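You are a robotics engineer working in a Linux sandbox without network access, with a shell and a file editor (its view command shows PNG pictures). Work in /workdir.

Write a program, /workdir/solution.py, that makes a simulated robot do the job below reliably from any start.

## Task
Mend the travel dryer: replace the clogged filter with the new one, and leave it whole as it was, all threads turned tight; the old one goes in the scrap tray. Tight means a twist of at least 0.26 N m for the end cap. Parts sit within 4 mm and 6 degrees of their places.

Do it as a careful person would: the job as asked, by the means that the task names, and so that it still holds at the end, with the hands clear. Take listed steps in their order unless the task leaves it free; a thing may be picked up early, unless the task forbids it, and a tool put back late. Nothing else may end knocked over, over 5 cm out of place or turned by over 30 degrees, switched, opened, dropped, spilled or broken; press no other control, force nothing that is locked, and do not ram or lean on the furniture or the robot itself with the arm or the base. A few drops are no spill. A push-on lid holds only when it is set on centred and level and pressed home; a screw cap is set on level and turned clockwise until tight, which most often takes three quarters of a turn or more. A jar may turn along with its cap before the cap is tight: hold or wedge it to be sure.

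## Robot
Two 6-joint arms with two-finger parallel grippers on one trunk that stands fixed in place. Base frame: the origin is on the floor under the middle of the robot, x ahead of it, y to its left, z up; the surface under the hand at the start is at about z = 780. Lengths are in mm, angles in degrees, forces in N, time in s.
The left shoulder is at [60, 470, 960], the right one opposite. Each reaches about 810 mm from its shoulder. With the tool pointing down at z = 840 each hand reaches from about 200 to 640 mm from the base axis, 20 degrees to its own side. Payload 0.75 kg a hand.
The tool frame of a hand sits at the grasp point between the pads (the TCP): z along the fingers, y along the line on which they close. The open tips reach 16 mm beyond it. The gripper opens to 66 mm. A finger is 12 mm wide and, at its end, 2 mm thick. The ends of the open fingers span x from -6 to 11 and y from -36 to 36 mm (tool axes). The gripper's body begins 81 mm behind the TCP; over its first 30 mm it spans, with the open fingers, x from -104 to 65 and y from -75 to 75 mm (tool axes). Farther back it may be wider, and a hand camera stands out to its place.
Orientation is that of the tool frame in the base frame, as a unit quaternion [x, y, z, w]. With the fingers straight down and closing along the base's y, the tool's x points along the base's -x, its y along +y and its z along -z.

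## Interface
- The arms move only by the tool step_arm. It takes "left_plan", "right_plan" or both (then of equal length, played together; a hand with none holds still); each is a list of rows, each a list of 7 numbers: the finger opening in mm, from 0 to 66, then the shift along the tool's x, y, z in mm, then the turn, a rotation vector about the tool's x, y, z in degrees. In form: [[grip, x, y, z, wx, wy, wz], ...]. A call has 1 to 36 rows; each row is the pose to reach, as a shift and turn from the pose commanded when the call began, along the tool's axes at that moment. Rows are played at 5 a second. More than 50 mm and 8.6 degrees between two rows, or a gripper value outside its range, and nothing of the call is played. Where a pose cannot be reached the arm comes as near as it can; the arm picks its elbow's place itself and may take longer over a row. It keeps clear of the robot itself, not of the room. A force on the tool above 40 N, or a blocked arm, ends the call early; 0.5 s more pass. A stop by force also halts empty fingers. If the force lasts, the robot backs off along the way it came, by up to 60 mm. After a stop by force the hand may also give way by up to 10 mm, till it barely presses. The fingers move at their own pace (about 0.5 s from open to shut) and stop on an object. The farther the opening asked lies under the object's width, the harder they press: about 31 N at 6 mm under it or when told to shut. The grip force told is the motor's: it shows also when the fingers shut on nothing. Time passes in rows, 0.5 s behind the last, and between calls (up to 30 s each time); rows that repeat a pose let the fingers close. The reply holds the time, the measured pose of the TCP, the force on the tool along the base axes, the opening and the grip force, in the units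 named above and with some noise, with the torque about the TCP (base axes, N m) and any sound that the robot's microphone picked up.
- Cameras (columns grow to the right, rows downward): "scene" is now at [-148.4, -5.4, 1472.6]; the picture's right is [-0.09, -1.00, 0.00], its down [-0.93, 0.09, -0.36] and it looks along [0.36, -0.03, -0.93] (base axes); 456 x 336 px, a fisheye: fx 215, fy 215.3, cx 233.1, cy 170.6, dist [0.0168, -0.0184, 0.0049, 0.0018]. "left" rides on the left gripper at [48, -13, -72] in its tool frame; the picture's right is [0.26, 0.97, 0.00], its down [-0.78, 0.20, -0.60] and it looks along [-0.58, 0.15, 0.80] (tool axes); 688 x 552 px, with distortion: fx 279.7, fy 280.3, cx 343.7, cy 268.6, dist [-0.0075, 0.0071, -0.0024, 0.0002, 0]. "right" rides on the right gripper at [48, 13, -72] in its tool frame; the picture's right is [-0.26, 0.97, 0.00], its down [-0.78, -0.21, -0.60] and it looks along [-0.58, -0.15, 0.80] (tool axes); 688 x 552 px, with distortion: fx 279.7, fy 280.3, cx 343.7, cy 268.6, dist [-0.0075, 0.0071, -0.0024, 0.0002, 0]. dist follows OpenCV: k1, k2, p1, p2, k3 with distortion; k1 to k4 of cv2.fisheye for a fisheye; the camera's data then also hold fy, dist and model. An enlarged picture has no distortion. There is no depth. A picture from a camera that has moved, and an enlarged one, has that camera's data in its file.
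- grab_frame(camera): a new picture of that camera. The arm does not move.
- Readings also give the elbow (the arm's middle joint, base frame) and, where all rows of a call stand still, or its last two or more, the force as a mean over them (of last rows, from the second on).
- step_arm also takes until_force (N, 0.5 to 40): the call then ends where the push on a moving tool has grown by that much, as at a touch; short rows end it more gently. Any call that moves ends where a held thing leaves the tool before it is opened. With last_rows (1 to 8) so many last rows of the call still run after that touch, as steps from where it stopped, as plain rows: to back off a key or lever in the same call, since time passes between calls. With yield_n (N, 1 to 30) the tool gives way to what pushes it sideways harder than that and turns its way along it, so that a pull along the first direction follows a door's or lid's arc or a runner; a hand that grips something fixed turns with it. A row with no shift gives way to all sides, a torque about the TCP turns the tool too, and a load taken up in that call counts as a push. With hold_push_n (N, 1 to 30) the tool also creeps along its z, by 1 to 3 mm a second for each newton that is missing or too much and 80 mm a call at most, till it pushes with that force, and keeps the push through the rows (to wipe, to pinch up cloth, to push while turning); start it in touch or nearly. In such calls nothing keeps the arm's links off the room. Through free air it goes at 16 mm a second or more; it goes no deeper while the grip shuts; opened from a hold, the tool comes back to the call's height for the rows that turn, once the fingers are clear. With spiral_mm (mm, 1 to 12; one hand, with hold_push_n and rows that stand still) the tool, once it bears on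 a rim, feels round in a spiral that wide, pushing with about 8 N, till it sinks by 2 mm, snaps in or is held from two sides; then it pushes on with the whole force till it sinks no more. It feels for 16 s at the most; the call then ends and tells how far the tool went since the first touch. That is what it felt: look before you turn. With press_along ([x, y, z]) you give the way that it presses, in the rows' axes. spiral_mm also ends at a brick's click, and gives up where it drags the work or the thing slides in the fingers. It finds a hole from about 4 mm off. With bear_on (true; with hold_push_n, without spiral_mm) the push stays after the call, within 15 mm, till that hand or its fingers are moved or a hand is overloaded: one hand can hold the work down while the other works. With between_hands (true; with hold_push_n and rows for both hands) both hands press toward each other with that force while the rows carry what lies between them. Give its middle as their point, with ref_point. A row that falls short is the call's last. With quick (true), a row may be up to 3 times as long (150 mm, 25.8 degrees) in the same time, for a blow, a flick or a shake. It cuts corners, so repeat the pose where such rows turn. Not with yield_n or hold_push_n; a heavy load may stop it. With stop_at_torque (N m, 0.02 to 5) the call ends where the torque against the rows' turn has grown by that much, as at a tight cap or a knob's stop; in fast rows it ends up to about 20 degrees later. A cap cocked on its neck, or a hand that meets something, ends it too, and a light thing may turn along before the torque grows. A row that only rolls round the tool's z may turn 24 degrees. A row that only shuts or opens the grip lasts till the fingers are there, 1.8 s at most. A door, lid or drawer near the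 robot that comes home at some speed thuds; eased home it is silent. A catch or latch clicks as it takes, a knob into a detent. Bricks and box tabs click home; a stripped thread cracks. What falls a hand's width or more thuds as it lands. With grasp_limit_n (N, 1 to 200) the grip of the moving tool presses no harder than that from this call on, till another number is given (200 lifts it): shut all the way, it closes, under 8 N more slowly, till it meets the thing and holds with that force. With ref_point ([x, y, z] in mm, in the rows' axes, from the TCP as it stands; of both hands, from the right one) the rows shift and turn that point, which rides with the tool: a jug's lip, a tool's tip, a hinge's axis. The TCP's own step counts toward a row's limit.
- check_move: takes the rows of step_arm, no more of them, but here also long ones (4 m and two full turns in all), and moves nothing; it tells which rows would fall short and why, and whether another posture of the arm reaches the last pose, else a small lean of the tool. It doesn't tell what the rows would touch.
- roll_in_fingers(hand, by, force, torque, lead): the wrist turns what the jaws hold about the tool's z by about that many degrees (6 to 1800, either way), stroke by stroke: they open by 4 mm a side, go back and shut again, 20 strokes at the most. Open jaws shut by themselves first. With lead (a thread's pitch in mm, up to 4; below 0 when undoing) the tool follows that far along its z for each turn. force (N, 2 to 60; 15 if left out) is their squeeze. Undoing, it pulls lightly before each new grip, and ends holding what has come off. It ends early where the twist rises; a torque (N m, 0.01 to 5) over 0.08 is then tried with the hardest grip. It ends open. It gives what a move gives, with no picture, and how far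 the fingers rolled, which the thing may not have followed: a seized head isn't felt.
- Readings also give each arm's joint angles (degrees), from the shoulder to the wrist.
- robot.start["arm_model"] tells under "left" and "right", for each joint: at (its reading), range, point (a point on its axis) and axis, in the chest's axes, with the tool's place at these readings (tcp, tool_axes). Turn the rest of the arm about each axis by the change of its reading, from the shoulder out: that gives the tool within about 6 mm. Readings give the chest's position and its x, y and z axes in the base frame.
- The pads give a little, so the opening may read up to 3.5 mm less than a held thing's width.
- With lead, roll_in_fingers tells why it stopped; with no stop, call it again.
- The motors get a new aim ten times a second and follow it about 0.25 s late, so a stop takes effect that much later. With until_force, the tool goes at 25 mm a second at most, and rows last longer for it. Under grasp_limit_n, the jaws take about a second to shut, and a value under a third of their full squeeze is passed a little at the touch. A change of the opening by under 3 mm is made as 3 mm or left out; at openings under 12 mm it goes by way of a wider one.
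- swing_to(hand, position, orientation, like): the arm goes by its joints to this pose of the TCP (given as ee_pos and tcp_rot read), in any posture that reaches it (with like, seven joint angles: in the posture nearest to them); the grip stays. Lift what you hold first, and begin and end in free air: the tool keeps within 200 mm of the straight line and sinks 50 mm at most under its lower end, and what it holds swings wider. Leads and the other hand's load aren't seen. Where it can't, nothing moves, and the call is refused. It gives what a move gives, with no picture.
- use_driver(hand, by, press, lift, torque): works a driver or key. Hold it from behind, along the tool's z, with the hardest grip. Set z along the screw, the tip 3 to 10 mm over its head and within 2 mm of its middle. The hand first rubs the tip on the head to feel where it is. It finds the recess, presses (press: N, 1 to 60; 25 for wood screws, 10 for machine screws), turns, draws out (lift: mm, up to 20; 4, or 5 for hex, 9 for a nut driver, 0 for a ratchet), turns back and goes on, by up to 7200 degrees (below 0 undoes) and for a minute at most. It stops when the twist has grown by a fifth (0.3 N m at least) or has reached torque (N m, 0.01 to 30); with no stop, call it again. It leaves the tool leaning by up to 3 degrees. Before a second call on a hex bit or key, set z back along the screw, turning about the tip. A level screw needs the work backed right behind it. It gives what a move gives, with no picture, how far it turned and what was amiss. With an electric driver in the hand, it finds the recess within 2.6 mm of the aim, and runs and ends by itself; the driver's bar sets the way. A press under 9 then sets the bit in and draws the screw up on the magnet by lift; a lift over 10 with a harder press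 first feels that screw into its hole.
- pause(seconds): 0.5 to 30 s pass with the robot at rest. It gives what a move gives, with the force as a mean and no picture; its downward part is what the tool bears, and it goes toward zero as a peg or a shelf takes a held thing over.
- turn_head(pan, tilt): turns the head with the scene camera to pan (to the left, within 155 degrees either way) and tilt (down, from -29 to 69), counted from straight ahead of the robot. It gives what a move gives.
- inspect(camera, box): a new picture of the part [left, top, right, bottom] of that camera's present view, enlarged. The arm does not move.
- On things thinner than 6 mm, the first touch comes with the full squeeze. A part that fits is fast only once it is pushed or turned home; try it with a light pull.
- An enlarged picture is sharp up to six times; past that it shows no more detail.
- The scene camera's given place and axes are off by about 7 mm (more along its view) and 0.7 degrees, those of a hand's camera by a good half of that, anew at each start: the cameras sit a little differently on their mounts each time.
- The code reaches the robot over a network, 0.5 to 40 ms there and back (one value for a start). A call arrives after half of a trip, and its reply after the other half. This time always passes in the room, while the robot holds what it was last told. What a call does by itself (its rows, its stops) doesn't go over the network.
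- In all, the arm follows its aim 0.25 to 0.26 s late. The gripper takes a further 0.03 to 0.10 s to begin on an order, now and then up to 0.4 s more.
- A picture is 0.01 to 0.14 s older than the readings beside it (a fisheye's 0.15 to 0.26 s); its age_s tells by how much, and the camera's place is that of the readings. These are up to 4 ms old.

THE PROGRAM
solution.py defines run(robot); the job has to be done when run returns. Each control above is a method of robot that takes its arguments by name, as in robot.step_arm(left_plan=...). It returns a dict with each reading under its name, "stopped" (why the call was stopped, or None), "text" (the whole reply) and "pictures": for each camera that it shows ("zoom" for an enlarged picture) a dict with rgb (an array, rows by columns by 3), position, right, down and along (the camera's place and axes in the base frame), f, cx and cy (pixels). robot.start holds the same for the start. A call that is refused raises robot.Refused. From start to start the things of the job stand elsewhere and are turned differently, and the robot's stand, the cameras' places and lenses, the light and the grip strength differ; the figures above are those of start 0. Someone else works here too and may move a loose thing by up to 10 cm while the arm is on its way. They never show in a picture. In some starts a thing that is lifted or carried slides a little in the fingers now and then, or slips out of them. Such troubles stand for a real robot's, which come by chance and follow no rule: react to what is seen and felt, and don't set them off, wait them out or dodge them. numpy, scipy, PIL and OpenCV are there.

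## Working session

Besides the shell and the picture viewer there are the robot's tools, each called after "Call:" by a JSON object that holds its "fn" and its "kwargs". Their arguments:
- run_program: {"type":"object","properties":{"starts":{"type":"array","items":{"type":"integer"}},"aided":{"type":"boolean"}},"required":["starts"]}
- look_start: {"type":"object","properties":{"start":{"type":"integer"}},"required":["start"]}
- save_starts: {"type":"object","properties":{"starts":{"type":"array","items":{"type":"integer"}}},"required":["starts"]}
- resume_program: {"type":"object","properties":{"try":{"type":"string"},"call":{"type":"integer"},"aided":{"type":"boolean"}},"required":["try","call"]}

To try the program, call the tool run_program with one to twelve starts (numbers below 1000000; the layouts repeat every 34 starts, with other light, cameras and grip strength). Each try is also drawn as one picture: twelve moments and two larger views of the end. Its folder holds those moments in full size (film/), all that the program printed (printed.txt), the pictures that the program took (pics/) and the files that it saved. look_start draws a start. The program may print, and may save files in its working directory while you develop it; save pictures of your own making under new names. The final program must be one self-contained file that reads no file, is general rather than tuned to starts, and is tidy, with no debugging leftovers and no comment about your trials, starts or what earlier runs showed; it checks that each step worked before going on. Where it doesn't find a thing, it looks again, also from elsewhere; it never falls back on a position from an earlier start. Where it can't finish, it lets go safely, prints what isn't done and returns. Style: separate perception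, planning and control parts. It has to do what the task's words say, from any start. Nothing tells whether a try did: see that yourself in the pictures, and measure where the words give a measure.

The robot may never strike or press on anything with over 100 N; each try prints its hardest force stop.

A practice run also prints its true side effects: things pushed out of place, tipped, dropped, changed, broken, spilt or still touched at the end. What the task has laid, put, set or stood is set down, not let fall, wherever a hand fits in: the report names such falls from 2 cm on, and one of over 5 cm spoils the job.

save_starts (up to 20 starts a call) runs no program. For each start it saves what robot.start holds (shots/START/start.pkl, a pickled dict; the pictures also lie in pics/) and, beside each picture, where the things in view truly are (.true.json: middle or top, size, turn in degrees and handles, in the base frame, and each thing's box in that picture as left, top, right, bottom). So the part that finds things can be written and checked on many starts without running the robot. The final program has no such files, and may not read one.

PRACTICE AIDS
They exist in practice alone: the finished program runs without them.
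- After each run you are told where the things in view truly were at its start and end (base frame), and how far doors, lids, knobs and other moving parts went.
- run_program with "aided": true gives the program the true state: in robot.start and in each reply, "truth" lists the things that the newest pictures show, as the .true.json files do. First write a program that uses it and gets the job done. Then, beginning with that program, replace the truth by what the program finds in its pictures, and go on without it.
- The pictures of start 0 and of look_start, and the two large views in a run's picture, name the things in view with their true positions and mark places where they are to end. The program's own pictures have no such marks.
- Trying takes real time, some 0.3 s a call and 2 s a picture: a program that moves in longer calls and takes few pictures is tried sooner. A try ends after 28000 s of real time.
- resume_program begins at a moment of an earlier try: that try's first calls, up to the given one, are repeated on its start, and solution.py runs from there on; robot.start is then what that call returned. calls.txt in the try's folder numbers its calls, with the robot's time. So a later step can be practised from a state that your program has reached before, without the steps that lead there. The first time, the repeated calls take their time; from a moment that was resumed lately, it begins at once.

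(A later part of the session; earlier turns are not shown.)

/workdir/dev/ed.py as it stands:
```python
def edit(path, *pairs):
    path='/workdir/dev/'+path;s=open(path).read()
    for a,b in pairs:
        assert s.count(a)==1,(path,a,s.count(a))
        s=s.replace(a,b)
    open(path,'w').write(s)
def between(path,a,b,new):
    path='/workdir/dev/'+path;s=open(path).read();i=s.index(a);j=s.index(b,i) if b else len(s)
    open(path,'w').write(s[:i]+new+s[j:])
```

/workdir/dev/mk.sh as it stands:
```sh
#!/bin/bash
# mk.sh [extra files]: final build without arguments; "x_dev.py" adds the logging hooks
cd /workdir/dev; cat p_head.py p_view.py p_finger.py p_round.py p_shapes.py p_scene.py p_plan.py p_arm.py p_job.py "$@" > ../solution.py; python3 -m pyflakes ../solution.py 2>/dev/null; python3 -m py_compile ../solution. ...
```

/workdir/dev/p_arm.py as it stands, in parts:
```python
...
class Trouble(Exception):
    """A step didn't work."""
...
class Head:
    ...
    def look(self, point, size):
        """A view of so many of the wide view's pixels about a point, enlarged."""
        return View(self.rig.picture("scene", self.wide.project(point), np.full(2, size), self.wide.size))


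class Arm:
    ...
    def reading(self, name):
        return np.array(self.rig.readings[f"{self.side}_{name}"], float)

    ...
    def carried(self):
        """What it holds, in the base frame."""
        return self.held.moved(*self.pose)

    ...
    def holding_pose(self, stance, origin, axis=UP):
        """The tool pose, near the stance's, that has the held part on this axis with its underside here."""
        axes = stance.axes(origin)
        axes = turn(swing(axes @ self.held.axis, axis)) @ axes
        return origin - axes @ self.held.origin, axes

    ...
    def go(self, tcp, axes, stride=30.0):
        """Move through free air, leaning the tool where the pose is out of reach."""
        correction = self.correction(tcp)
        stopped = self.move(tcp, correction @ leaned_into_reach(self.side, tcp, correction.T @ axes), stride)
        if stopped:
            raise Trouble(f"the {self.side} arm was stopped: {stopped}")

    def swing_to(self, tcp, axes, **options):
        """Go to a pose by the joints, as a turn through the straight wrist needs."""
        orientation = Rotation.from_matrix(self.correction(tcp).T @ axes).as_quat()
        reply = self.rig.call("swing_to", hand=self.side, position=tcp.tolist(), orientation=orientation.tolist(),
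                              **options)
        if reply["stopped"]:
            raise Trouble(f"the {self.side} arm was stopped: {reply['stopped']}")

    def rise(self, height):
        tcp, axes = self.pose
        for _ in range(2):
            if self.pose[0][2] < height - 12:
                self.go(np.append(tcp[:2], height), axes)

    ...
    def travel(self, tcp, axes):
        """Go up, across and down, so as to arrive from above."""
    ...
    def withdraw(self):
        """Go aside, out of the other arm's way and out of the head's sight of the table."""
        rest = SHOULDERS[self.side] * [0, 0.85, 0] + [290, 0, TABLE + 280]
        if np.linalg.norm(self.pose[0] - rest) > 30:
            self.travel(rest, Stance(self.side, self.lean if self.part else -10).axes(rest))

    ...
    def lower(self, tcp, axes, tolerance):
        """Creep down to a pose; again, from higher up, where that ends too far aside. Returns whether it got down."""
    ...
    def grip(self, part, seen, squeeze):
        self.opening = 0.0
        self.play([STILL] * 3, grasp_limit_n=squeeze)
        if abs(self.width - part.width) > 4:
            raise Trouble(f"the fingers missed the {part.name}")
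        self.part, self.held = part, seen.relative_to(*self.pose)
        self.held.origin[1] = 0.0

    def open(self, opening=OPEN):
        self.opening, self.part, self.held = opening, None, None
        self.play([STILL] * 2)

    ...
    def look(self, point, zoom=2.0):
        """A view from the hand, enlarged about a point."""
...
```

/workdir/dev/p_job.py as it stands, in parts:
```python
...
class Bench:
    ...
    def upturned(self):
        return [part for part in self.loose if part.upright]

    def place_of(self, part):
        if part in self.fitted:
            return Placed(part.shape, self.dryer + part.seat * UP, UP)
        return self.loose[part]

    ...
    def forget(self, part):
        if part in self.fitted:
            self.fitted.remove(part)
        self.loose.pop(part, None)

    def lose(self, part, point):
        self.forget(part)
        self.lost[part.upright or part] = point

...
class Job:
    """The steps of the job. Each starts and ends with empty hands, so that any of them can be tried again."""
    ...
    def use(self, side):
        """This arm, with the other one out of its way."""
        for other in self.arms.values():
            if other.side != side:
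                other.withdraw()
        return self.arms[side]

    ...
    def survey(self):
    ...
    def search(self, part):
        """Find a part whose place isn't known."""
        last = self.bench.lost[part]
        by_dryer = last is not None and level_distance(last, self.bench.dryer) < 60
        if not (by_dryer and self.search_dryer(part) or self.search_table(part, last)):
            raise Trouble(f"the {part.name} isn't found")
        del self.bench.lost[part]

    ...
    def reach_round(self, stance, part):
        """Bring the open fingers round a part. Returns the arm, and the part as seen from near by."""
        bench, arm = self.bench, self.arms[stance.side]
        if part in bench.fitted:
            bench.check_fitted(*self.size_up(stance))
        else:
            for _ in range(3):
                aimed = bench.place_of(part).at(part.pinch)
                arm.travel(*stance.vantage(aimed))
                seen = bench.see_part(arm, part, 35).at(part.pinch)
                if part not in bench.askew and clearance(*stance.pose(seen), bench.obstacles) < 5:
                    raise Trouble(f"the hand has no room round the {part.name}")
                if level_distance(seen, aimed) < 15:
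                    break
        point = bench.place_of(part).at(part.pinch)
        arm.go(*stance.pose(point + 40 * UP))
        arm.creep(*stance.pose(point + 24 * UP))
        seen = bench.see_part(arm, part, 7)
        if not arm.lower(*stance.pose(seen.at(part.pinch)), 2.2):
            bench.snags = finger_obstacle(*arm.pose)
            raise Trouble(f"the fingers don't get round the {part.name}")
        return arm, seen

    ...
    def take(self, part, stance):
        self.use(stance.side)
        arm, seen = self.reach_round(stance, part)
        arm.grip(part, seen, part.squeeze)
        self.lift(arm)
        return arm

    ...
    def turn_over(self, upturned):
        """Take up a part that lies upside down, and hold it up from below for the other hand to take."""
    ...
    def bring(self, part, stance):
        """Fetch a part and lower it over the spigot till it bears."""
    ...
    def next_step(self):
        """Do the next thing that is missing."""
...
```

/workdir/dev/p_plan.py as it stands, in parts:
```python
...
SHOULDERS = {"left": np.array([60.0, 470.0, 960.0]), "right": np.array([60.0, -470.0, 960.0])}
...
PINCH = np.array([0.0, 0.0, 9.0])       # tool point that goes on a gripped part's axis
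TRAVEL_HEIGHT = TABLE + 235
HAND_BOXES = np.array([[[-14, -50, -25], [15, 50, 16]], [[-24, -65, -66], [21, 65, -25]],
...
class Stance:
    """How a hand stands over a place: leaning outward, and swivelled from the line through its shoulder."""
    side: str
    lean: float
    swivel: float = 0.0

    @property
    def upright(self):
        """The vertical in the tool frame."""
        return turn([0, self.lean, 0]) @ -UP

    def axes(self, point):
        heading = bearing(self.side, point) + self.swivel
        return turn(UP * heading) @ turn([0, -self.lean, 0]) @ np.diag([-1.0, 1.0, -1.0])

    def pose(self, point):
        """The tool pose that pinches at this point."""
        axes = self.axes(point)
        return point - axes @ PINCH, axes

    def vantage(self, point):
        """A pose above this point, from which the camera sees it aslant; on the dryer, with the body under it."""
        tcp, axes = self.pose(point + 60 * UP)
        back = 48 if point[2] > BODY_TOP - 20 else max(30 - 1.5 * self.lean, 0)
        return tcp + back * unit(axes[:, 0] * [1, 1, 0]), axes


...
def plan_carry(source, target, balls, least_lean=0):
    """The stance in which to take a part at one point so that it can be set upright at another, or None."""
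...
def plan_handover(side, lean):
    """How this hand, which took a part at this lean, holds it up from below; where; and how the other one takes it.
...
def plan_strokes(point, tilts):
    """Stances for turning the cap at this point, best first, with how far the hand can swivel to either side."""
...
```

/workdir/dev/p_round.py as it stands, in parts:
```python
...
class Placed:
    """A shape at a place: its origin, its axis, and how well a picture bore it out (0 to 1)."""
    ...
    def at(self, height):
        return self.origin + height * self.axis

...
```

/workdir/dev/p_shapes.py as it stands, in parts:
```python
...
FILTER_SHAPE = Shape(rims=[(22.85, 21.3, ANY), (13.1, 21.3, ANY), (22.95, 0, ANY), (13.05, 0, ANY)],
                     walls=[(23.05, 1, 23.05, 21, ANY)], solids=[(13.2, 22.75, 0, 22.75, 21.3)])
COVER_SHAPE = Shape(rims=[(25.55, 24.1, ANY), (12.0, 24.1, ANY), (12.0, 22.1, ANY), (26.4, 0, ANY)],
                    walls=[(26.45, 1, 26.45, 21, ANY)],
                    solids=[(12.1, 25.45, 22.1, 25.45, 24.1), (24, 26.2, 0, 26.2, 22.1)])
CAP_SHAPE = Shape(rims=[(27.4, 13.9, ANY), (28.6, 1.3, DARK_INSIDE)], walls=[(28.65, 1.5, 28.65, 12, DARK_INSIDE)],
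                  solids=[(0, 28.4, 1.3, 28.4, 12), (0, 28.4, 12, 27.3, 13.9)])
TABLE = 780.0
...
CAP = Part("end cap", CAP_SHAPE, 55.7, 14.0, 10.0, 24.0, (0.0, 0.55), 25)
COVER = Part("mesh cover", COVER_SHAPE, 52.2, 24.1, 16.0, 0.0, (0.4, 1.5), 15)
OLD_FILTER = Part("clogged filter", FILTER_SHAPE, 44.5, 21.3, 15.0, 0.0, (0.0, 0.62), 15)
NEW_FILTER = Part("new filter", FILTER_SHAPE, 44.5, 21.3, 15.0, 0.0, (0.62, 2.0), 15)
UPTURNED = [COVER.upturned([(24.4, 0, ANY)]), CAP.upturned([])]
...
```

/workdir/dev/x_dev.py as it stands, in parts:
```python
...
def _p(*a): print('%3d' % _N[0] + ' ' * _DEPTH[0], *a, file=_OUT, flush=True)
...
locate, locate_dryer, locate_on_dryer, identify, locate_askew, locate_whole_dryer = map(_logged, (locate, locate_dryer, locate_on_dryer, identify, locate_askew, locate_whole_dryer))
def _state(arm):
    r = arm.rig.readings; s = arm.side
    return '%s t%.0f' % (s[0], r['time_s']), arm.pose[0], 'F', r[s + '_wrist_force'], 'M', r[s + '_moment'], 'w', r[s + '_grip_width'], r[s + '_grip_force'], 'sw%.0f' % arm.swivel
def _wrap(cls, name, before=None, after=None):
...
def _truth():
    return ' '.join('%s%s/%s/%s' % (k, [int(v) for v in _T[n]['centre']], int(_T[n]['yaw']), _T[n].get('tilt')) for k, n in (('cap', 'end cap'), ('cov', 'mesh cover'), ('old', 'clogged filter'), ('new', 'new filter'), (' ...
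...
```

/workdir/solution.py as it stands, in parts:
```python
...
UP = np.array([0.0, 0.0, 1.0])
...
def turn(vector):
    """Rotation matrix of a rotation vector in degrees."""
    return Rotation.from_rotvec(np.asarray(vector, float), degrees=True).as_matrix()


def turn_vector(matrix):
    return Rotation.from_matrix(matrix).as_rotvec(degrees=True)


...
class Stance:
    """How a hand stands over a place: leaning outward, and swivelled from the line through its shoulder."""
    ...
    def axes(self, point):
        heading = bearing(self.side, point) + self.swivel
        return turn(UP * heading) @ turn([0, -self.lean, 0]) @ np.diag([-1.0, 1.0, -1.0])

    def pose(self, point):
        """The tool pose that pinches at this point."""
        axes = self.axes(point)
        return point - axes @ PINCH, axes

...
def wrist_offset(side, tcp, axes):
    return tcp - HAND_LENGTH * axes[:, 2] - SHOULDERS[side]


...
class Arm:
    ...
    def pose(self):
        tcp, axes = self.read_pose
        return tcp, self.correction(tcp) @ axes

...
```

```bash
cd /workdir; cat > dev/t28.py <<'E'
import sys; sys.path.insert(0,'/workdir')
from solution import *
np.set_printoptions(precision=0,suppress=True,linewidth=200)
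def ik(side,tcp,axes):
    w=wrist_offset(side,tcp,axes);span=np.linalg.norm(w);b=np.degrees(np.arctan2(w[1],w[0]))
    down=np.degrees(np.arccos(min(span/606,1)))*1.01-np.degrees(np.arcsin(w[2]/span))
    l=(turn(UP*b)@turn([0,down,0])).T@axes;z=l[:,2]
    pitch=np.degrees(np.arccos(z[0]));q5=np.degrees(np.arctan2(z[1],-z[2]))
    x=(turn([q5,0,0])@turn([0,pitch,0])).T@l[:,0]
    return np.array([span,q5%360 if q5<-90 else q5,pitch,np.degrees(np.arctan2(x[1],-x[2])),w[2]+960])
def path(a,b):
    v=turn_vector(b[1]@a[1].T)
    return [ik('left',a[0]+s*(b[0]-a[0]),turn(v*s)@a[1]) for s in np.linspace(0,1,21)]
rest=np.array([290,400,1060.])
for M in ([255,-100,1200],[270,-90,1200]):
  M=np.array(M,float)
  for L in (10,15,20,30,40):
    for sw in (35,50):
        A=(rest,Stance('left',L).axes(rest));P=Stance('left',L-180,180+sw).pose(M)
        mid=np.array([400,80,1160.]);B=(mid,turn([0,-90,0])@Stance('left',L).axes(mid+[-340,0,0]))
        q=np.array(path(A,B)+path(B,P));print(M,L,sw,q.min(0),q.max(0),q[21],q[-1])
E
python3 dev/t28.py
```

```text
[ 255. -100. 1200.] 10 35 [361.   0.  60. -23. 994.] [ 574.  174.  103.   36. 1261.] [ 432.  101.   60.  -20. 1160.] [574. 174.  97.  36. 994.]
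[ 255. -100. 1200.] 10 50 [361.   0.  60. -23. 994.] [ 581.  172.  104.   51. 1261.] [ 432.  101.   60.  -20. 1160.] [581. 172.  97.  51. 994.]
[ 255. -100. 1200.] 15 35 [349.  -0.  54. -25. 998.] [ 560.  171.  100.   36. 1256.] [ 419.  104.   54.  -23. 1160.] [560. 171.  97.  36. 998.]
[ 255. -100. 1200.] 15 50 [349.  -0.  54. -25. 998.] [ 570.  168.  101.   52. 1256.] [ 419.  104.   54.  -23. 1160.] [570. 168.  97.  52. 998.]
[ 255. -100. 1200.] 20 35 [ 335.   -0.   48.  -27. 1004.] [ 547.  167.   98.   36. 1249.] [ 408.  108.   48.  -26. 1160.] [ 547.  167.   95.   36. 1004.]
[ 255. -100. 1200.] 20 50 [ 335.   -0.   48.  -27. 1004.] [ 561.  164.   99.   52. 1249.] [ 408.  108.   48.  -26. 1160.] [ 561.  164.   96.   52. 1004.]
[ 255. -100. 1200.] 30 35 [ 307.   -0.   35.  -35. 1019.] [ 524.  161.   91.   37. 1233.] [ 390.  120.   35.  -35. 1160.] [ 524.  161.   91.   37. 1019.]
[ 255. -100. 1200.] 30 50 [ 307.   -0.   35.  -35. 1019.] [ 544.  155.   94.   53. 1233.] [ 390.  120.   35.  -35. 1160.] [ 544.  155.   93.   53. 1019.]
[ 255. -100. 1200.] 40 35 [ 277.   -0.   24.  -56. 1040.] [ 505.  153.   84.   39. 1213.] [ 378.  143.   24.  -56. 1160.] [ 505.  153.   84.   39. 1040.]
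[ 255. -100. 1200.] 40 50 [ 277.   -0.   24.  -56. 1040.] [ 532.  146.   89.   55. 1213.] [ 378.  143.   24.  -56. 1160.] [ 532.  146.   89.   55. 1040.]
[ 270.  -90. 1200.] 10 35 [361.   0.  60. -23. 994.] [ 570.  174.  103.   36. 1261.] [ 432.  101.   60.  -20. 1160.] [570. 174.  99.  36. 994.]
[ 270.  -90. 1200.] 10 50 [361.   0.  60. -23. 994.] [ 576.  172.  104.   51. 1261.] [ 432.  101.   60.  -20. 1160.] [576. 172.  99.  51. 994.]
[ 270.  -90. 1200.] 15 35 [349.  -0.  54. -25. 998.] [ 556.  171.  101.   36. 1256.] [ 419.  104.   54.  -23. 1160.] [556. 171.  98.  36. 998.]
[ 270.  -90. 1200.] 15 50 [349.  -0.  54. -25. 998.] [ 566.  168.  102.   51. 1256.] [ 419.  104.   54.  -23. 1160.] [566. 168.  98.  51. 998.]
[ 270.  -90. 1200.] 20 35 [ 335.   -0.   48.  -27. 1004.] [ 543.  167.   98.   36. 1249.] [ 408.  108.   48.  -26. 1160.] [ 543.  167.   96.   36. 1004.]
[ 270.  -90. 1200.] 20 50 [ 335.   -0.   48.  -27. 1004.] [ 557.  163.   99.   52. 1249.] [ 408.  108.   48.  -26. 1160.] [ 557.  163.   97.   52. 1004.]
[ 270.  -90. 1200.] 30 35 [ 307.   -0.   35.  -35. 1019.] [ 519.  161.   92.   37. 1233.] [ 390.  120.   35.  -35. 1160.] [ 519.  161.   91.   37. 1019.]
[ 270.  -90. 1200.] 30 50 [ 307.   -0.   35.  -35. 1019.] [ 540.  155.   94.   53. 1233.] [ 390.  120.   35.  -35. 1160.] [ 540.  155.   94.   53. 1019.]
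[ 270.  -90. 1200.] 40 35 [ 277.   -0.   24.  -56. 1040.] [ 500.  153.   85.   39. 1213.] [ 378.  143.   24.  -56. 1160.] [ 500.  153.   85.   39. 1040.]
[ 270.  -90. 1200.] 40 50 [ 277.   -0.   24.  -56. 1040.] [ 528.  146.   89.   55. 1213.] [ 378.  143.   24.  -56. 1160.] [ 528.  146.   89.   55. 1040.]
```

```bash
cd /workdir/dev; cat > /tmp/e1.py <<'E'
exec(open('ed.py').read())
between('p_arm.py',"    def swing_to(","    def rise(","")
between('p_plan.py',"def plan_handover(","def plan_strokes(",'''def plan_offer(side, lean):
    """The stance in which a hand that took a part at this lean holds it up from below, and the place for that.

    Its fingers then close across those of the other hand, which comes from above.
    """
    sign = np.sign(SHOULDERS[side][1])
    return Stance(side, lean - 180, 180 + 45 * sign), np.array([265, -90 * sign, TABLE + 420])


def pointing_ahead(side):
    """The pose through which a hand turns from down to up by rolling its forearm, with the wrist bent all the way."""
    tcp = SHOULDERS[side] * [0, 0.17, 0] + [400, 0, TABLE + 380]
    return tcp, turn([0, -90, 0]) @ Stance(side, 15).axes(SHOULDERS[side] * [1, 0, 1])


''')
between('p_job.py',"    def turn_over(","    def bring(",'''    def turn_over(self, upturned):
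        """Take up a part that lies upside down, and hold it up from below for the other hand to take."""
        bench, part = self.bench, upturned.upright
        point = bench.place_of(upturned).at(upturned.pinch)
        stance = plan_carry(point, point, bench.obstacles, least_lean=15)
        if stance is None:
            raise Trouble(f"no hand can turn the {part.name} over")
        giver = self.take(upturned, stance)
        taker = next(arm for arm in self.arms.values() if arm is not giver)
        stance, (offer, place) = Stance(taker.side, 30), plan_offer(giver.side, giver.lean)
        giver.withdraw()
        rest = giver.pose
        try:
            giver.go(*pointing_ahead(giver.side))
            giver.go(*giver.holding_pose(offer, place, -UP))
            bench.loose[part] = Placed(part.shape, giver.carried.at(part.height), -giver.carried.axis)
            taker.go(*stance.vantage(place))
            taker.grip(part, self.reach_round(stance, part)[1], part.squeeze)
            giver.open()
        finally:
            bench.forget(part)
            bench.lost.pop(part, None)
            if not taker.part:
                taker.open()
            taker.rise(taker.pose[0][2] + 55)
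            taker.withdraw()
            giver.go(*pointing_ahead(giver.side))
            giver.go(*rest)

''')
E
python3 /tmp/e1.py
cat > y17.py <<'E'

_wrap(Arm, 'go', None, lambda s, n, a, r: _p('go', 'err', s.pose[0] - a[0], s.reading('joint angles'), *_state(s)) if _inspect.stack()[2].function == 'turn_over' else None)
def _run(robot):
    job = Job(robot); b = job.bench
    b.fitted = [OLD_FILTER]; b.lost = {COVER: np.array([301., -63, 845]), CAP: np.array([316., 330, 780])}
    job.survey()
    job.next_step(); job.next_step()
    job.next_step(); job.next_step()
    _p(_truth())
    up = UPTURNED[1]; b.loose[up] = b.loose.pop(CAP)
    job.next_step(); job.next_step()
    b.lose(CAP, b.loose[CAP].origin); job.survey(); job.next_step()
    print(_truth())
E
./mk.sh x_dev.py y17.py
```

```text
(no output)
```

Call:
{"fn": "resume_program", "kwargs": {"try": "061_start322", "call": 133, "aided": true}}

```text
start 322: the program ran to its end; ended at 299 s after 71 calls; force stops 0; side effects: none; picture: runs/066_start322/film.png
truly, at the start (base frame, mm): dryer stand middle [416.0, 32.0, 838.0], turned -80.0 degrees; cordless travel dryer middle [420.0, 12.0, 872.0], turned -80.0 degrees; new filter middle [373.0, 201.0, 799.0], turned -95.0 degrees; mesh cover middle [409.0, 71.0, 932.0], turned -80.0 degrees; end cap middle [409.0, 71.0, 952.0], turned -80.0 degrees; scrap tray top [344.0, -196.0, 784.0], turned -111.0 degrees; filter board middle [373.0, 201.0, 784.0], turned -95.0 degrees; scrap tray middle [344.0, -196.0, 793.0], turned -111.0 degrees; dryer leaflet middle [676.0, 25.0, 913.0], turned -94.0 degrees
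truly, at the end (base frame, mm): dryer stand middle [416.0, 32.0, 838.0], turned -80.0 degrees; cordless travel dryer middle [421.0, 12.0, 872.0], turned -79.0 degrees; new filter middle [373.0, 201.0, 799.0], turned -95.0 degrees; mesh cover middle [305.0, 58.0, 792.0], turned 116.0 degrees; end cap middle [316.0, 329.0, 788.0], turned -56.0 degrees; clogged filter middle [409.0, 71.0, 931.0], turned -79.0 degrees; scrap tray top [344.0, -196.0, 784.0], turned -111.0 degrees; filter board middle [373.0, 201.0, 784.0], turned -95.0 degrees; scrap tray middle [344.0, -196.0, 793.0], turned -111.0 degrees; dryer leaflet middle [676.0, 25.0, 913.0], turned -94.0 degrees; sideboard right door middle [252.0, -16.0, 459.0], turned to 0.0 degrees (shut 0.0, open 88.0)
truly, parts that move: sideboard top drawer slides from 0 (shut) to 400 (open) mm: 0 at the start, 0 to 0 on the way, 0 at the end; sideboard right door turns from 0 (shut) to 88 (open) degrees: 0 at the start, 0 to 0 on the way, 0 at the end
 line 1939, in _run
    up = UPTURNED[1]; b.loose[up] = b.loose.pop(CAP)
                                    ~~~~~~~~~~~^^^^^
KeyError: Part(name='end cap', shape=<<run_path>.Shape object at 0x7f4ba9d33890>, width=55.7, height=14.0, pinch=10.0, seat=24.0, tone=(0.0, 0.55), squeeze=25, upright=None)
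```

```bash
cd /workdir; cut -c1-210 runs/066_start322/dev.txt | sed -n '13,100p'
```

```text
 15  < search_table True 
 15 < search  cap[316,329,788]/-56/0 cov[271,-22,792]/158/180 old[409,71,931]/-79/0 new[373,201,799]/-95/0 dry[421,12,872]/-79/0
 15 > turn_over mesh cover
 15  > take mesh cover Stance(side='left', lean=15, swivel=0)
 19   #8 see_part q0.61 [274.8 -16.6 774.7] d [-1.7 -0.9 -0.6] tilt [ 1.9 -0.6] tool [19.2  0.5 88. ] [-1.8 17.2]
 23   creep True err [-0.7  1.9 -0.3] 1.0 l t229 [272.9 -13.1 823.1] F [-1.9, 4.4, 1.3] M [0.05, 0.06, -0.01] w 65.9 0.1 sw0
 24   #9 see_part q0.60 [274.1 -17.6 774.7] d [-0.7 -1.   0.1] tilt [ 1.9 -0.5] tool [ 7.3 -0.8 48. ] [-1.2 15.6]
 30   creep True err [-0.8  0.8 -0.7] 0.2 l t234 [272.2 -15.2 798.7] F [0.2, 1.1, 1.9] M [-0.07, 0.03, -0.01] w 65.9 0.0 sw0
 31   grip 15.0 l t236 [270.9 -15.8 797.8] F [-0.4, 1.9, 2.9] M [-0.17, 0.08, 0.05] w 52.4 13.6 sw0 cap[316,329,788]/-56/0 cov[2
 31   > lift left
 34    #10 see_held q0.60 [272.5 -19.7 809.3] d [ 0.5 -0.4  0.4] tilt [ 1.  -1.1] tool [ 2.5  0.3 22.8] [-1.4 15.2]
 34   < lift  cap[316,329,788]/-56/0 cov[270,-23,826]/158/179 old[409,71,931]/-79/0 new[373,201,799]/-95/0 dry[421,12,872]/-79/0
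 34  < take left 
 38  go err [-3.6  0.9 -6.1] [  67.     4.6    0.   104.7 -104.2   54.2   22.9] l t249 [ 396.4   80.8 1153.9] F [-1.8, 3.1, -0.8] M [-0.02, 0.02, 0.09] w 52.4 13.5 sw-127
 39  go err [ 0.5 -2.7  1.2] [  74.2   55.3    0.    53.4 -167.8   99.5  -45.9] l t253 [ 262.2  -91.4 1178.6] F [-1.4, 4.8, 0.8] M [-0.1, 0.02, 0.05] w 52.4 14.0 sw-135
 40  go err [-2.1 -0.4 -2.7] [62.4 -4.2  0.  58.3 -1.  96.7  0.6] r t256 [ 238.  -136.6 1265.1] F [-1.3, -3.0, -4.8] M [0.02, 0.0, -0.01] w 65.9 0.0 sw-1
 43  #11 see_part q0.74 [ 275.2  -92.2 1174.9] d [ 9.6  0.5 -2.3] tilt [-2.8 -1. ] tool [-4.5 -7.1 99. ] [ 2.4 31.8]
 47  creep True err [1.5 0.6 0.5] 0.3 r t262 [ 274.2  -94.7 1223.1] F [3.1, 4.9, 4.4] M [-0.07, 0.06, 0.04] w 65.9 0.2 sw-0
 48  #12 see_part q0.69 [ 275.5  -93.1 1175.3] d [ 0.3 -1.   0.4] tilt [-2.9 -1. ] tool [22.1 -0.4 42.5] [ 2.5 32. ]
 53  creep True err [0.6 0.  0.1] 0.2 r t267 [ 273.6  -96.2 1199.1] F [2.9, 4.6, 3.8] M [-0.07, 0.06, -0.01] w 65.9 0.2 sw-0
 54  grip 15.0 r t269 [ 272.5  -95.4 1199.3] F [1.3, 3.3, 0.7] M [0.18, 0.03, 0.03] w 52.9 13.4 sw0 cap[316,329,788]/-56/0 cov[2
 59  go err [ 1.5 -1.4 -5.3] [  66.4    5.3    0.   103.7 -104.4   53.8   22.9] l t279 [ 401.5   78.5 1154.7] F [2.2, -4.9, 0.1] M [0.01, -0.09, 0.04] w 65.9 0.1 sw-135
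 60  go err [1.6 1.3 0.3] [ 14.9 -33.    0.  121.2   2.2  76.4  -2.3] l t283 [ 289.6  401.4 1061.3] F [1.7, -1.5, 2.1] M [0.0, -0.08, -0.01] w 65.9 0.0 sw-0
 60 > park right
 60  > hover right [304.  56. 780.]
 63   #13 see_held q0.85 [307.   63.7 825.6] d [0.8 0.4 0. ] tilt [ 0.6 -0.4] tool [ 8.5 -0.5 22.8] [ 2.2 32.1]
 63  < hover Stance(side='right', lean=32.17246206990562, swivel=0) 
 63  > set_down right Stance(side='right', lean=32.17246206990562, swivel=0) [304.  56. 780.]
 65    ! stopped in row 11 (right hand): the force on the tool changed by as much as was asked; the commanded pose now lies on the row's line, as far along as the tool got
 66    ! stopped in row 5 (right hand): the force on the tool changed by as much as was asked; the commanded pose now lies on the row's line, as far along as the tool got
 66   touch_down 50.0 4.0 r t295 [302.4  53.1 800.6] F [0.7, 1.0, 2.6] M [0.1, -0.12, 0.04] w 52.7 13.9 sw0 
 71   #14 see_part q0.71 [309.4  54.4 775.2] d [ 5.  -3.6 -1.6] tilt [-2.4 -3. ] tool [34.5 -8.6 65.1] [ 6.2 32.8]
 71  < set_down  cap[316,329,788]/-56/0 cov[305,58,792]/116/0 old[409,71,931]/-79/0 new[373,201,799]/-95/0 dry[421,12,872]/-79/0
 71 cap[316,329,788]/-56/0 cov[305,58,792]/116/0 old[409,71,931]/-79/0 new[373,201,799]/-95/0 dry[421,12,872]/-79/0
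 71 Traceback (most recent call last):
  File "solution.py", line 1927, in run
    try: _run(robot)
         ~~~~^^^^^^^
  File "solution.py", line 1939, in _run
    up = UPTURNED[1]; b.loose[up] = b.loose.pop(CAP)
                                    ~~~~~~~~~~~^^^^^
KeyError: Part(name='end cap', shape=<<run_path>.Shape object at 0x7f4ba9d33890>, width=55.7, height=14.0, pinch=10.0, seat=24.0, tone=(0.0, 0.55), squeeze=25, upright=None)
```

```bash
cd /workdir/dev; cat > y17.py <<'E'

_wrap(Arm, 'go', None, lambda s, n, a, r: _p('go', 'err', s.pose[0] - a[0], s.reading('joint angles'), *_state(s)) if _inspect.stack()[2].function == 'turn_over' else None)
def _run(robot):
    job = Job(robot); b = job.bench
    b.fitted = [OLD_FILTER]; b.lost = {}
    job.survey()
    b.loose[COVER] = Placed(COVER_SHAPE, [305, 58, 780], UP); b.loose[NEW_FILTER] = Placed(FILTER_SHAPE, [373, 201, 788], UP)
    up = UPTURNED[1]; b.loose[up] = Placed(up.shape, [316, 329, 780], UP)
    job.next_step(); job.next_step()
    p = b.loose[CAP].origin
    b.lose(CAP, p); job.survey(); job.next_step()
    for side, lean in (('left', 0), ('left', 20), ('right', 35)):
        a = job.use(side); a.travel(*Stance(side, lean).vantage(p + 30 * UP)); identify(a.look(p + 7 * UP), Placed(CAP_SHAPE, p, UP), (35, 15, 8))
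    print(_truth())
E
./mk.sh x_dev.py y17.py
```

```text
(no output)
```

Call:
{"fn": "resume_program", "kwargs": {"try": "066_start322", "call": 204, "aided": true}}

```text
start 322: the program ran to its end; ended at 329 s after 30 calls; force stops 1, the hardest at 43 N; side effects: none; picture: runs/067_start322/film.png
truly, at the start (base frame, mm): dryer stand middle [416.0, 32.0, 838.0], turned -80.0 degrees; cordless travel dryer middle [420.0, 12.0, 872.0], turned -80.0 degrees; new filter middle [373.0, 201.0, 799.0], turned -95.0 degrees; mesh cover middle [409.0, 71.0, 932.0], turned -80.0 degrees; end cap middle [409.0, 71.0, 952.0], turned -80.0 degrees; scrap tray top [344.0, -196.0, 784.0], turned -111.0 degrees; filter board middle [373.0, 201.0, 784.0], turned -95.0 degrees; scrap tray middle [344.0, -196.0, 793.0], turned -111.0 degrees; dryer leaflet middle [676.0, 25.0, 913.0], turned -94.0 degrees
truly, at the end (base frame, mm): dryer stand middle [416.0, 32.0, 838.0], turned -80.0 degrees; cordless travel dryer middle [421.0, 12.0, 872.0], turned -79.0 degrees; new filter middle [373.0, 201.0, 799.0], turned -95.0 degrees; mesh cover middle [305.0, 58.0, 792.0], turned 120.0 degrees; end cap middle [316.0, 329.0, 788.0], turned -56.0 degrees; clogged filter middle [409.0, 71.0, 931.0], turned -79.0 degrees; scrap tray top [344.0, -196.0, 784.0], turned -111.0 degrees; filter board middle [373.0, 201.0, 784.0], turned -95.0 degrees; sideboard top drawer middle [442.0, 452.0, 640.0], slid to 0.0 (shut 0.0, open 400.0); hairbrush middle [624.0, 340.0, 796.0], turned 1.0 degrees; scrap tray middle [344.0, -196.0, 793.0], turned -111.0 degrees; hairbrush middle [613.0, 486.0, 796.0], turned 9.0 degrees; tail comb middle [295.0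, -570.0, 759.0], turned -82.0 degrees; hair clump middle [696.0, 342.0, 814.0]; hair clump middle [685.0, 498.0, 816.0]
truly, parts that move: sideboard top drawer slides from 0 (shut) to 400 (open) mm: 0 at the start, 0 to 0 on the way, 0 at the end; sideboard right door turns from 0 (shut) to 88 (open) degrees: 0 at the start, 0 to 0 on the way, 0 at the end
olution.py", line 1541, in take
    arm, seen = self.reach_round(stance, part)
                ~~~~~~~~~~~~~~~~^^^^^^^^^^^^^^
  File "solution.py", line 1521, in reach_round
    raise Trouble(f"the fingers don't get round the {part.name}")
<run_path>.Trouble: the fingers don't get round the end cap
```

```bash
cd /workdir; cut -c1-190 runs/067_start322/dev.txt | grep -v "go err\|creep\|  *! stopped in row" | sed -n '4,100p'
```

```text
 10 < survey  cap[316,329,788]/-56/0 cov[305,58,792]/120/0 old[409,71,931]/-79/0 new[373,201,799]/-95/0 dry[421,12,872]/-79/0
 10 > turn_over end cap
 10  > take end cap Stance(side='left', lean=15, swivel=-45)
 13   #6 see_part q0.72 [314.9 331.2 776.8] d [-1.1  2.2 -3.2] tilt [-2.9 -1.1] tool [21.2 -8.1 84.3] [ 0.7 12.5]
 20   #7 see_part q0.61 [314.8 330.  777.6] d [-0.1 -1.2  0.8] tilt [-1.9 -0.9] tool [ 6.9  0.2 41.1] [-0.2 13. ]
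 30    ! stops so far: 1, the hardest at 43 N stopped in row 2 (left hand): the force on the tool passed its limit at 43 N (the readings are from after the stop); the commanded pose is now t
 30   RAISED take Trouble("the fingers don't get round the end cap") cap[316,329,788]/-56/0 cov[305,58,792]/120/0 old[409,71,931]/-79/0 new[373,201,799]/-95/0 dry[421,12,872]/-79/0
 30 Traceback (most recent call last):
  File "solution.py", line 1927, in run
    try: _run(robot)
         ~~~~^^^^^^^
  File "solution.py", line 1938, in _run
    job.next_step(); job.next_step()
    ~~~~~~~~~~~~~^^
  File "solution.py", line 1784, in next_step
    self.turn_over(bench.upturned[0])
    ~~~~~~~~~~~~~~^^^^^^^^^^^^^^^^^^^
  File "solution.py", line 1896, in w
    try: r = fn(self, *a, **k)
             ~~^^^^^^^^^^^^^^^
  File "solution.py", line 1587, in turn_over
    giver = self.take(upturned, stance)
  File "solution.py", line 1896, in w
    try: r = fn(self, *a, **k)
             ~~^^^^^^^^^^^^^^^
  File "solution.py", line 1541, in take
    arm, seen = self.reach_round(stance, part)
                ~~~~~~~~~~~~~~~~^^^^^^^^^^^^^^
  File "solution.py", line 1521, in reach_round
    raise Trouble(f"the fingers don't get round the {part.name}")
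<run_path>.Trouble: the fingers don't get round the end cap
```

```bash
cd /workdir; cut -c1-330 runs/067_start322/dev.txt | sed -n '7,14p'; python3 dev/ov.py 067_start322 0.9 2 6 7
```

```text
 13   #6 see_part q0.72 [314.9 331.2 776.8] d [-1.1  2.2 -3.2] tilt [-2.9 -1.1] tool [21.2 -8.1 84.3] [ 0.7 12.5]
 19   creep True err [-0.6 -0.2 -0.4] 0.3 l t320 [313.4 333.8 819.1] F [-0.2, 0.0, 1.7] M [0.03, 0.09, -0.03] w 65.9 0.1 sw-45
 20   #7 see_part q0.61 [314.8 330.  777.6] d [-0.1 -1.2  0.8] tilt [-1.9 -0.9] tool [ 6.9  0.2 41.1] [-0.2 13. ]
 30    ! stops so far: 1, the hardest at 43 N stopped in row 2 (left hand): the force on the tool passed its limit at 43 N (the readings are from after the stop); the commanded pose is now the measured one
 30   creep False err [-0.9 -0.4  1.2] 0.8 l t330 [313.1 332.2 797.5] F [-2.5, 0.4, 6.4] M [0.18, -0.2, 0.04] w 65.9 0.1 sw-45
 30   RAISED take Trouble("the fingers don't get round the end cap") cap[316,329,788]/-56/0 cov[305,58,792]/120/0 old[409,71,931]/-79/0 new[373,201,799]/-95/0 dry[421,12,872]/-79/0
 30 Traceback (most recent call last):
  File "solution.py", line 1927, in run
```

View /tmp/v.png

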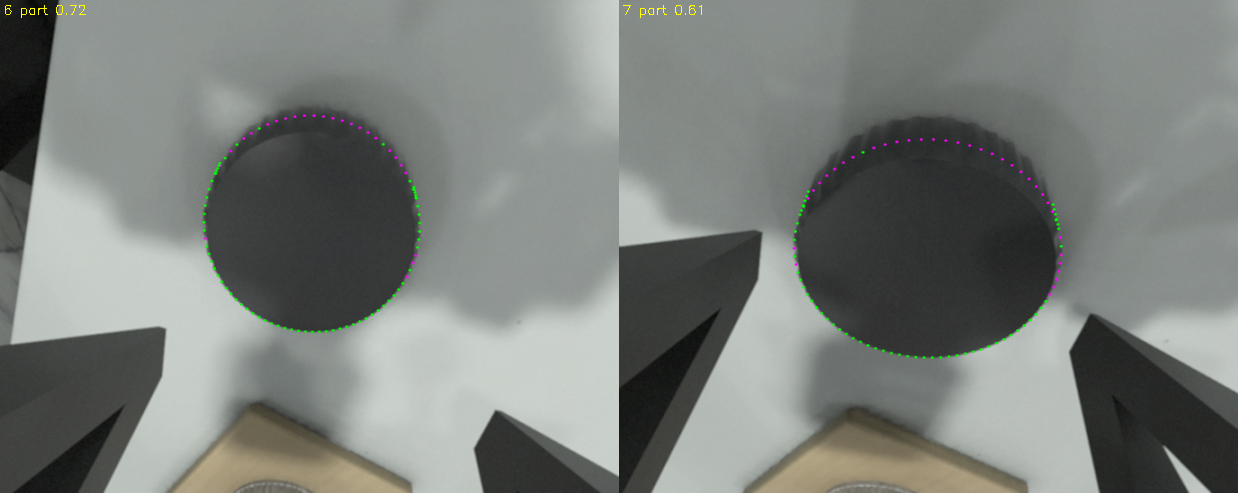

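```bash
cd /workdir; python3 - <<'E'
import glob,re
for d in sorted(glob.glob('runs/0[2-6]*/dev.txt')):
    L=open(d).read().split('\n')
    for i,l in enumerate(L):
        m=re.search(r"> take end cap Stance\(side='(.).*lean=(\d+)",l)
        if m and int(m[2])>5:
            out=[]
            for k in L[i+1:i+12]:
                if 'see_part' in k: z=re.search(r'q([\d.]+) \[(.*?)\]',k); last='q%s z%s'%(z[1],z[2].split()[2])
                if 'creep' in k: c=re.search(r'^ *(\d+) +creep (\w+) err \[(.*?)\].*?\[(.*?)\] F \[(.*?)\]',k); out.append((c[1],c[2],c[3].split()[2],c[4].split()[2],c[5].split()[2]))
                if 'grip' in k or 'RAISED' in k: break
            print(d[5:-8],m[1],m[2],last,out[-2][0] if len(out)>1 else '',out[-1:])
E
```

```text
027_start10 l 12 q0.74 z782.4 284 [('290', 'True', '0.7', '801.9', '2.0')]
028_start17 l 12 q0.64 z778.6 343 [('349', 'True', '0.1', '797.5', '2.3')]
028_start19 l 12 q0.71 z779.5 295 [('301', 'True', '0.8', '799.1', '1.2')]
030_start1 l 12 q0.72 z781.5 293 [('301', 'True', '-0.8', '799.5', '1.7')]
030_start24 l 12 q0.03 z785.  [('298', 'True', '-0.8', '825.9', '1.4')]
030_start24 l 12 q0.73 z783.5 329 [('337', 'True', '-0.4', '801.9', '2.2')]
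030_start3 r 16 q0.75 z782.9 340 [('347', 'True', '-0.8', '800.7', '3.4')]
032_start26 r 12 q0.68 z780.3 287 [('295', 'True', '0.6', '799.7', '1.4')]
034_start31 l 12 q0.67 z780.1 302 [('309', 'True', '0.1', '799.', '4.2')]
037_start17 r 20 q0.72 z956.4 476 [('482', 'True', '-0.7', '973.8', '0.8')]
037_start17 r 16 q0.03 z785.8  [('513', 'True', '0.6', '829.2', '1.9')]
037_start17 r 20 q0.74 z785. 539 [('546', 'True', '-0.1', '803.4', '1.6')]
038_start127 l 12 q0.73 z782.5 339 [('345', 'True', '0.6', '801.9', '5.3')]
039_start137 l 12 q0.73 z781.5 317 [('324', 'True', '-1.1', '799.2', '8.0')]
039_start139 r 16 q0.78 z782.5 321 [('328', 'True', '0.3', '801.5', '2.1')]
039_start146 l 12 q0.74 z781.6 294 [('301', 'True', '-0.6', '799.8', '2.7')]
041_start171 l 12 q0.78 z781.3 320 [('327', 'True', '-0.7', '799.4', '5.1')]
041_start173 r 16 q0.71 z783.6 320 [('327', 'True', '0.2', '802.4', '1.5')]
041_start174 l 12 q0.66 z779.9 306 [('313', 'True', '-0.6', '798.1', '5.6')]
041_start180 l 12 q0.70 z781.8 304 [('311', 'True', '-1.2', '799.4', '5.4')]
041_start189 l 12 q0.76 z779.6 303 [('309', 'True', '0.1', '798.5', '1.8')]
041_start194 l 12 q0.73 z783.2 346 [('353', 'True', '-0.1', '801.9', '0.8')]
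041_start201 l 12 q0.68 z780.6 310 [('316', 'True', '0.6', '800.', '1.5')]
058_start241 r 16 q0.76 z783.2 325 [('332', 'True', '0.8', '802.6', '1.4')]
058_start262 l 12 q0.67 z783.8 319 [('325', 'True', '0.5', '803.1', '2.6')]
059_start275 r 16 q0.81 z781.7 392 [('399', 'True', '-0.5', '799.8', '5.9')]
060_start303 l 12 q0.68 z780. 313 [('319', 'True', '-0.', '798.8', '6.1')]
060_start305 l 16 q0.64 z780.4 297 [('304', 'True', '-0.', '799.', '0.9')]
060_start307 l 12 q0.66 z781. 319 [('326', 'True', '-0.5', '799.3', '1.9')]
060_start310 l 12 q0.73 z780.5 324 [('331', 'True', '-1.2', '798.1', '1.5')]
061_start316 l 12 q0.73 z781.7 322 [('329', 'True', '-0.1', '800.4', '1.9')]
061_start325 l 12 q0.74 z779.9 313 [('320', 'True', '-0.2', '798.5', '1.2')]
067_start322 l 15 q0.61 z777.6 19 [('30', 'False', '1.2', '797.5', '6.4')]
```

```bash
cd /workdir/dev; cat > /tmp/e1.py <<'E'
exec(open('ed.py').read())
edit('p_plan.py',("""TRAVEL_HEIGHT =""","""FINGERTIP = np.array([10.0, 0.0, 16.0])  # the corner that is lowest when the tool leans
TRAVEL_HEIGHT ="""),("""    def axes(self, point):
""","""    @property
    def tip_depth(self):
        \"\"\"How far the fingertips reach below the pinch point.\"\"\"
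        return (PINCH - FINGERTIP) @ self.upright

    def axes(self, point):
"""))
edit('p_job.py',("arm.lower(*stance.pose(seen.at(part.pinch)), 2.2)","arm.lower(*stance.pose(seen.at(max(part.pinch, stance.tip_depth + 1.5))), 2.2)"))
E
python3 /tmp/e1.py
sed -i 's/up = UPTURNED\[1\]; b.loose/up = replace(CAP, upright=CAP); b.loose/' y17.py; ./mk.sh x_dev.py y17.py
```

```text
(no output)
```

Call:
{"fn": "resume_program", "kwargs": {"try": "066_start322", "call": 204, "aided": true}}

```text
start 322: the program ran to its end; ended at 421 s after 87 calls; force stops 0; side effects: none; picture: runs/068_start322/film.png
truly, at the start (base frame, mm): dryer stand middle [416.0, 32.0, 838.0], turned -80.0 degrees; cordless travel dryer middle [420.0, 12.0, 872.0], turned -80.0 degrees; new filter middle [373.0, 201.0, 799.0], turned -95.0 degrees; mesh cover middle [409.0, 71.0, 932.0], turned -80.0 degrees; end cap middle [409.0, 71.0, 952.0], turned -80.0 degrees; scrap tray top [344.0, -196.0, 784.0], turned -111.0 degrees; filter board middle [373.0, 201.0, 784.0], turned -95.0 degrees; scrap tray middle [344.0, -196.0, 793.0], turned -111.0 degrees; dryer leaflet middle [676.0, 25.0, 913.0], turned -94.0 degrees
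truly, at the end (base frame, mm): dryer stand middle [416.0, 32.0, 838.0], turned -80.0 degrees; cordless travel dryer middle [421.0, 12.0, 872.0], turned -79.0 degrees; new filter middle [373.0, 201.0, 799.0], turned -95.0 degrees; mesh cover middle [305.0, 58.0, 792.0], turned 120.0 degrees; end cap middle [304.0, -70.0, 788.0], turned -72.0 degrees; clogged filter middle [409.0, 71.0, 931.0], turned -79.0 degrees; scrap tray top [344.0, -196.0, 784.0], turned -111.0 degrees; scrap tray middle [344.0, -196.0, 793.0], turned -111.0 degrees; filter board middle [373.0, 201.0, 784.0], turned -95.0 degrees; dryer leaflet middle [676.0, 25.0, 913.0], turned -94.0 degrees; sideboard right door middle [252.0, -16.0, 459.0], turned to 0.0 degrees (shut 0.0, open 88.0)
truly, parts that move: sideboard right door turns from 0 (shut) to 88 (open) degrees: 0 at the start, 0 to 0 on the way, 0 at the end; sideboard top drawer slides from 0 (shut) to 400 (open) mm: 0 at the start, 0 to 0 on the way, 0 at the end
cap[304,-70,788]/-72/180 cov[305,58,792]/120/0 old[409,71,931]/-79/0 new[373,201,799]/-95/0 dry[421,12,872]/-79/0
```

```bash
cd /workdir; cut -c1-190 runs/068_start322/dev.txt | grep -v "go err\|  *! stopped in row" | sed -n '4,60p'
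```

```text
 10 < survey  cap[316,329,788]/-56/0 cov[305,58,792]/120/0 old[409,71,931]/-79/0 new[373,201,799]/-95/0 dry[421,12,872]/-79/0
 10 > turn_over end cap
 10  > take end cap Stance(side='left', lean=15, swivel=-45)
 13   #6 see_part q0.62 [314.6 331.7 778.8] d [-1.4  2.7 -1.2] tilt [1.  0.9] tool [23.  -9.4 82.7] [ 1.5 16.8]
 18   creep True err [-0.6  0.4  0.6] 0.4 l t319 [313.5 334.2 822.1] F [0.7, 0.7, 1.4] M [0.02, 0.12, -0.07] w 65.9 0.0 sw-45
 19   #7 see_part q0.68 [314.7 330.2 778.9] d [ 0.1 -1.5  0.1] tilt [1.  0.6] tool [ 7.4 -0.2 42.8] [ 0.5 16.4]
 25   creep True err [ 1.2 -0.9 -0.5] 0.3 l t325 [315.4 331.4 797.9] F [0.0, 0.8, 1.3] M [-0.01, 0.12, -0.05] w 65.9 0.0 sw-46
 26   grip 25.0 l t326 [315.7 331.6 797.8] F [1.5, 0.8, 8.0] M [-0.12, 0.35, -0.06] w 55.6 23.1 sw-45 cap[317,329,788]/-56/0 cov[3
 26   > lift left
 28    #8 see_held q0.80 [308.4 333.8 807.2] d [ 0.2 -0.4  0.3] tilt [1.6 1.7] tool [ 3.5  0.1 18.3] [ 0.5 16.1]
 28   < lift  cap[309,332,816]/-56/1 cov[305,58,792]/120/0 old[409,71,931]/-79/0 new[373,201,799]/-95/0 dry[421,12,872]/-79/0
 28  < take left 
 37  #9 see_part q0.55 [ 273.5  -96.2 1188.1] d [ 8.1 -2.2  0.9] tilt [-2.5 -1.5] tool [-5.5 -7.9 89.8] [ 2.5 31. ]
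 42  creep True err [ 1.   1.7 -3.1] 0.4 r t351 [ 272.   -98.  1226.7] F [2.2, 4.0, 2.8] M [-0.09, 0.0, 0.02] w 65.9 0.0 sw-0
 43  #10 see_part q0.59 [ 274.7  -95.9 1187.7] d [ 1.2  0.3 -0.4] tilt [-2.7 -1.5] tool [16.5 -1.3 35.5] [ 2.8 31.1]
 47  creep True err [0.3 0.5 0.3] 0.2 r t355 [ 272.4  -98.7 1208.3] F [2.5, 5.0, 4.4] M [-0.09, 0.02, -0.03] w 65.9 0.1 sw0
 48  grip 25.0 r t357 [ 272.   -98.6 1208.2] F [2.3, 5.8, 2.8] M [-0.09, -0.02, -0.07] w 56.2 23.1 sw0 cap[272,-92,1195]/-36/179 co
 54 > park right
 54  > hover right [304. -72. 780.]
 57   #11 see_held q0.59 [307.4 -65.  828.5] d [ 0.4  0.1 -1. ] tilt [1.1 0.1] tool [ 7.3 -0.2 20.6] [ 2.1 31.8]
 57  < hover Stance(side='right', lean=31.655967217016393, swivel=-30) 
 57  > set_down right Stance(side='right', lean=31.655967217016393, swivel=-30) [304. -72. 780.]
 60   touch_down 50.0 4.0 r t381 [302.  -75.4 804.3] F [1.4, 1.0, 2.6] M [0.02, -0.13, 0.08] w 55.9 21.9 sw-30 
 64   #12 see_part q0.58 [307.7 -75.7 781.9] d [ 1.9 -3.1 -1.1] tilt [-3.3 -2.2] tool [24.4 -1.8 60. ] [ 5.8 30.3]
 64  < set_down  cap[304,-70,788]/-72/180 cov[305,58,792]/120/0 old[409,71,931]/-79/0 new[373,201,799]/-95/0 dry[421,12,872]/-79/0
 64 > survey
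 72 < survey  cap[304,-70,788]/-72/180 cov[305,58,792]/120/0 old[409,71,931]/-79/0 new[373,201,799]/-95/0 dry[421,12,872]/-79/0
 72 > search end cap
 72  > search_table end cap [307.7 -75.7 781.9]
 75   #17 search_table q0.74 [307.3 -64.3 776.4] d [ 2.  13.5 -7.6] tilt [-0.2 -2.1] tool [51.3  5.8 99.5] [-1.6 19.4]
 75  < search_table True 
 75 < search  cap[304,-70,788]/-72/180 cov[305,58,792]/120/0 old[409,71,931]/-79/0 new[373,201,799]/-95/0 dry[421,12,872]/-79/0
 78 #18 _run q0.71 [308.2 -63.7 775.8] d [ 0.5 11.9 -6.1] tilt [-0.7 -2.1] tool [-17.6   6.4 107.2] [-1.7 -1.1]
 81 #19 _run q0.71 [307.2 -64.4 776. ] d [-0.5 11.3 -5.9] tilt [-0.9 -2.1] tool [41.5  3.4 95.8] [-1.5 18.4]
 87 #20 _run q0.85 [308.2 -78.4 781.3] d [ 0.5 -2.7 -0.6] tilt [-1.6 -2. ] tool [66.6 -2.9 82.5] [ 2.8 36.3]
```

```bash
cd /workdir; python3 dev/ov.py 068_start322 0.62 3 9 10 11 17 18 20
```

```text
(no output)
```

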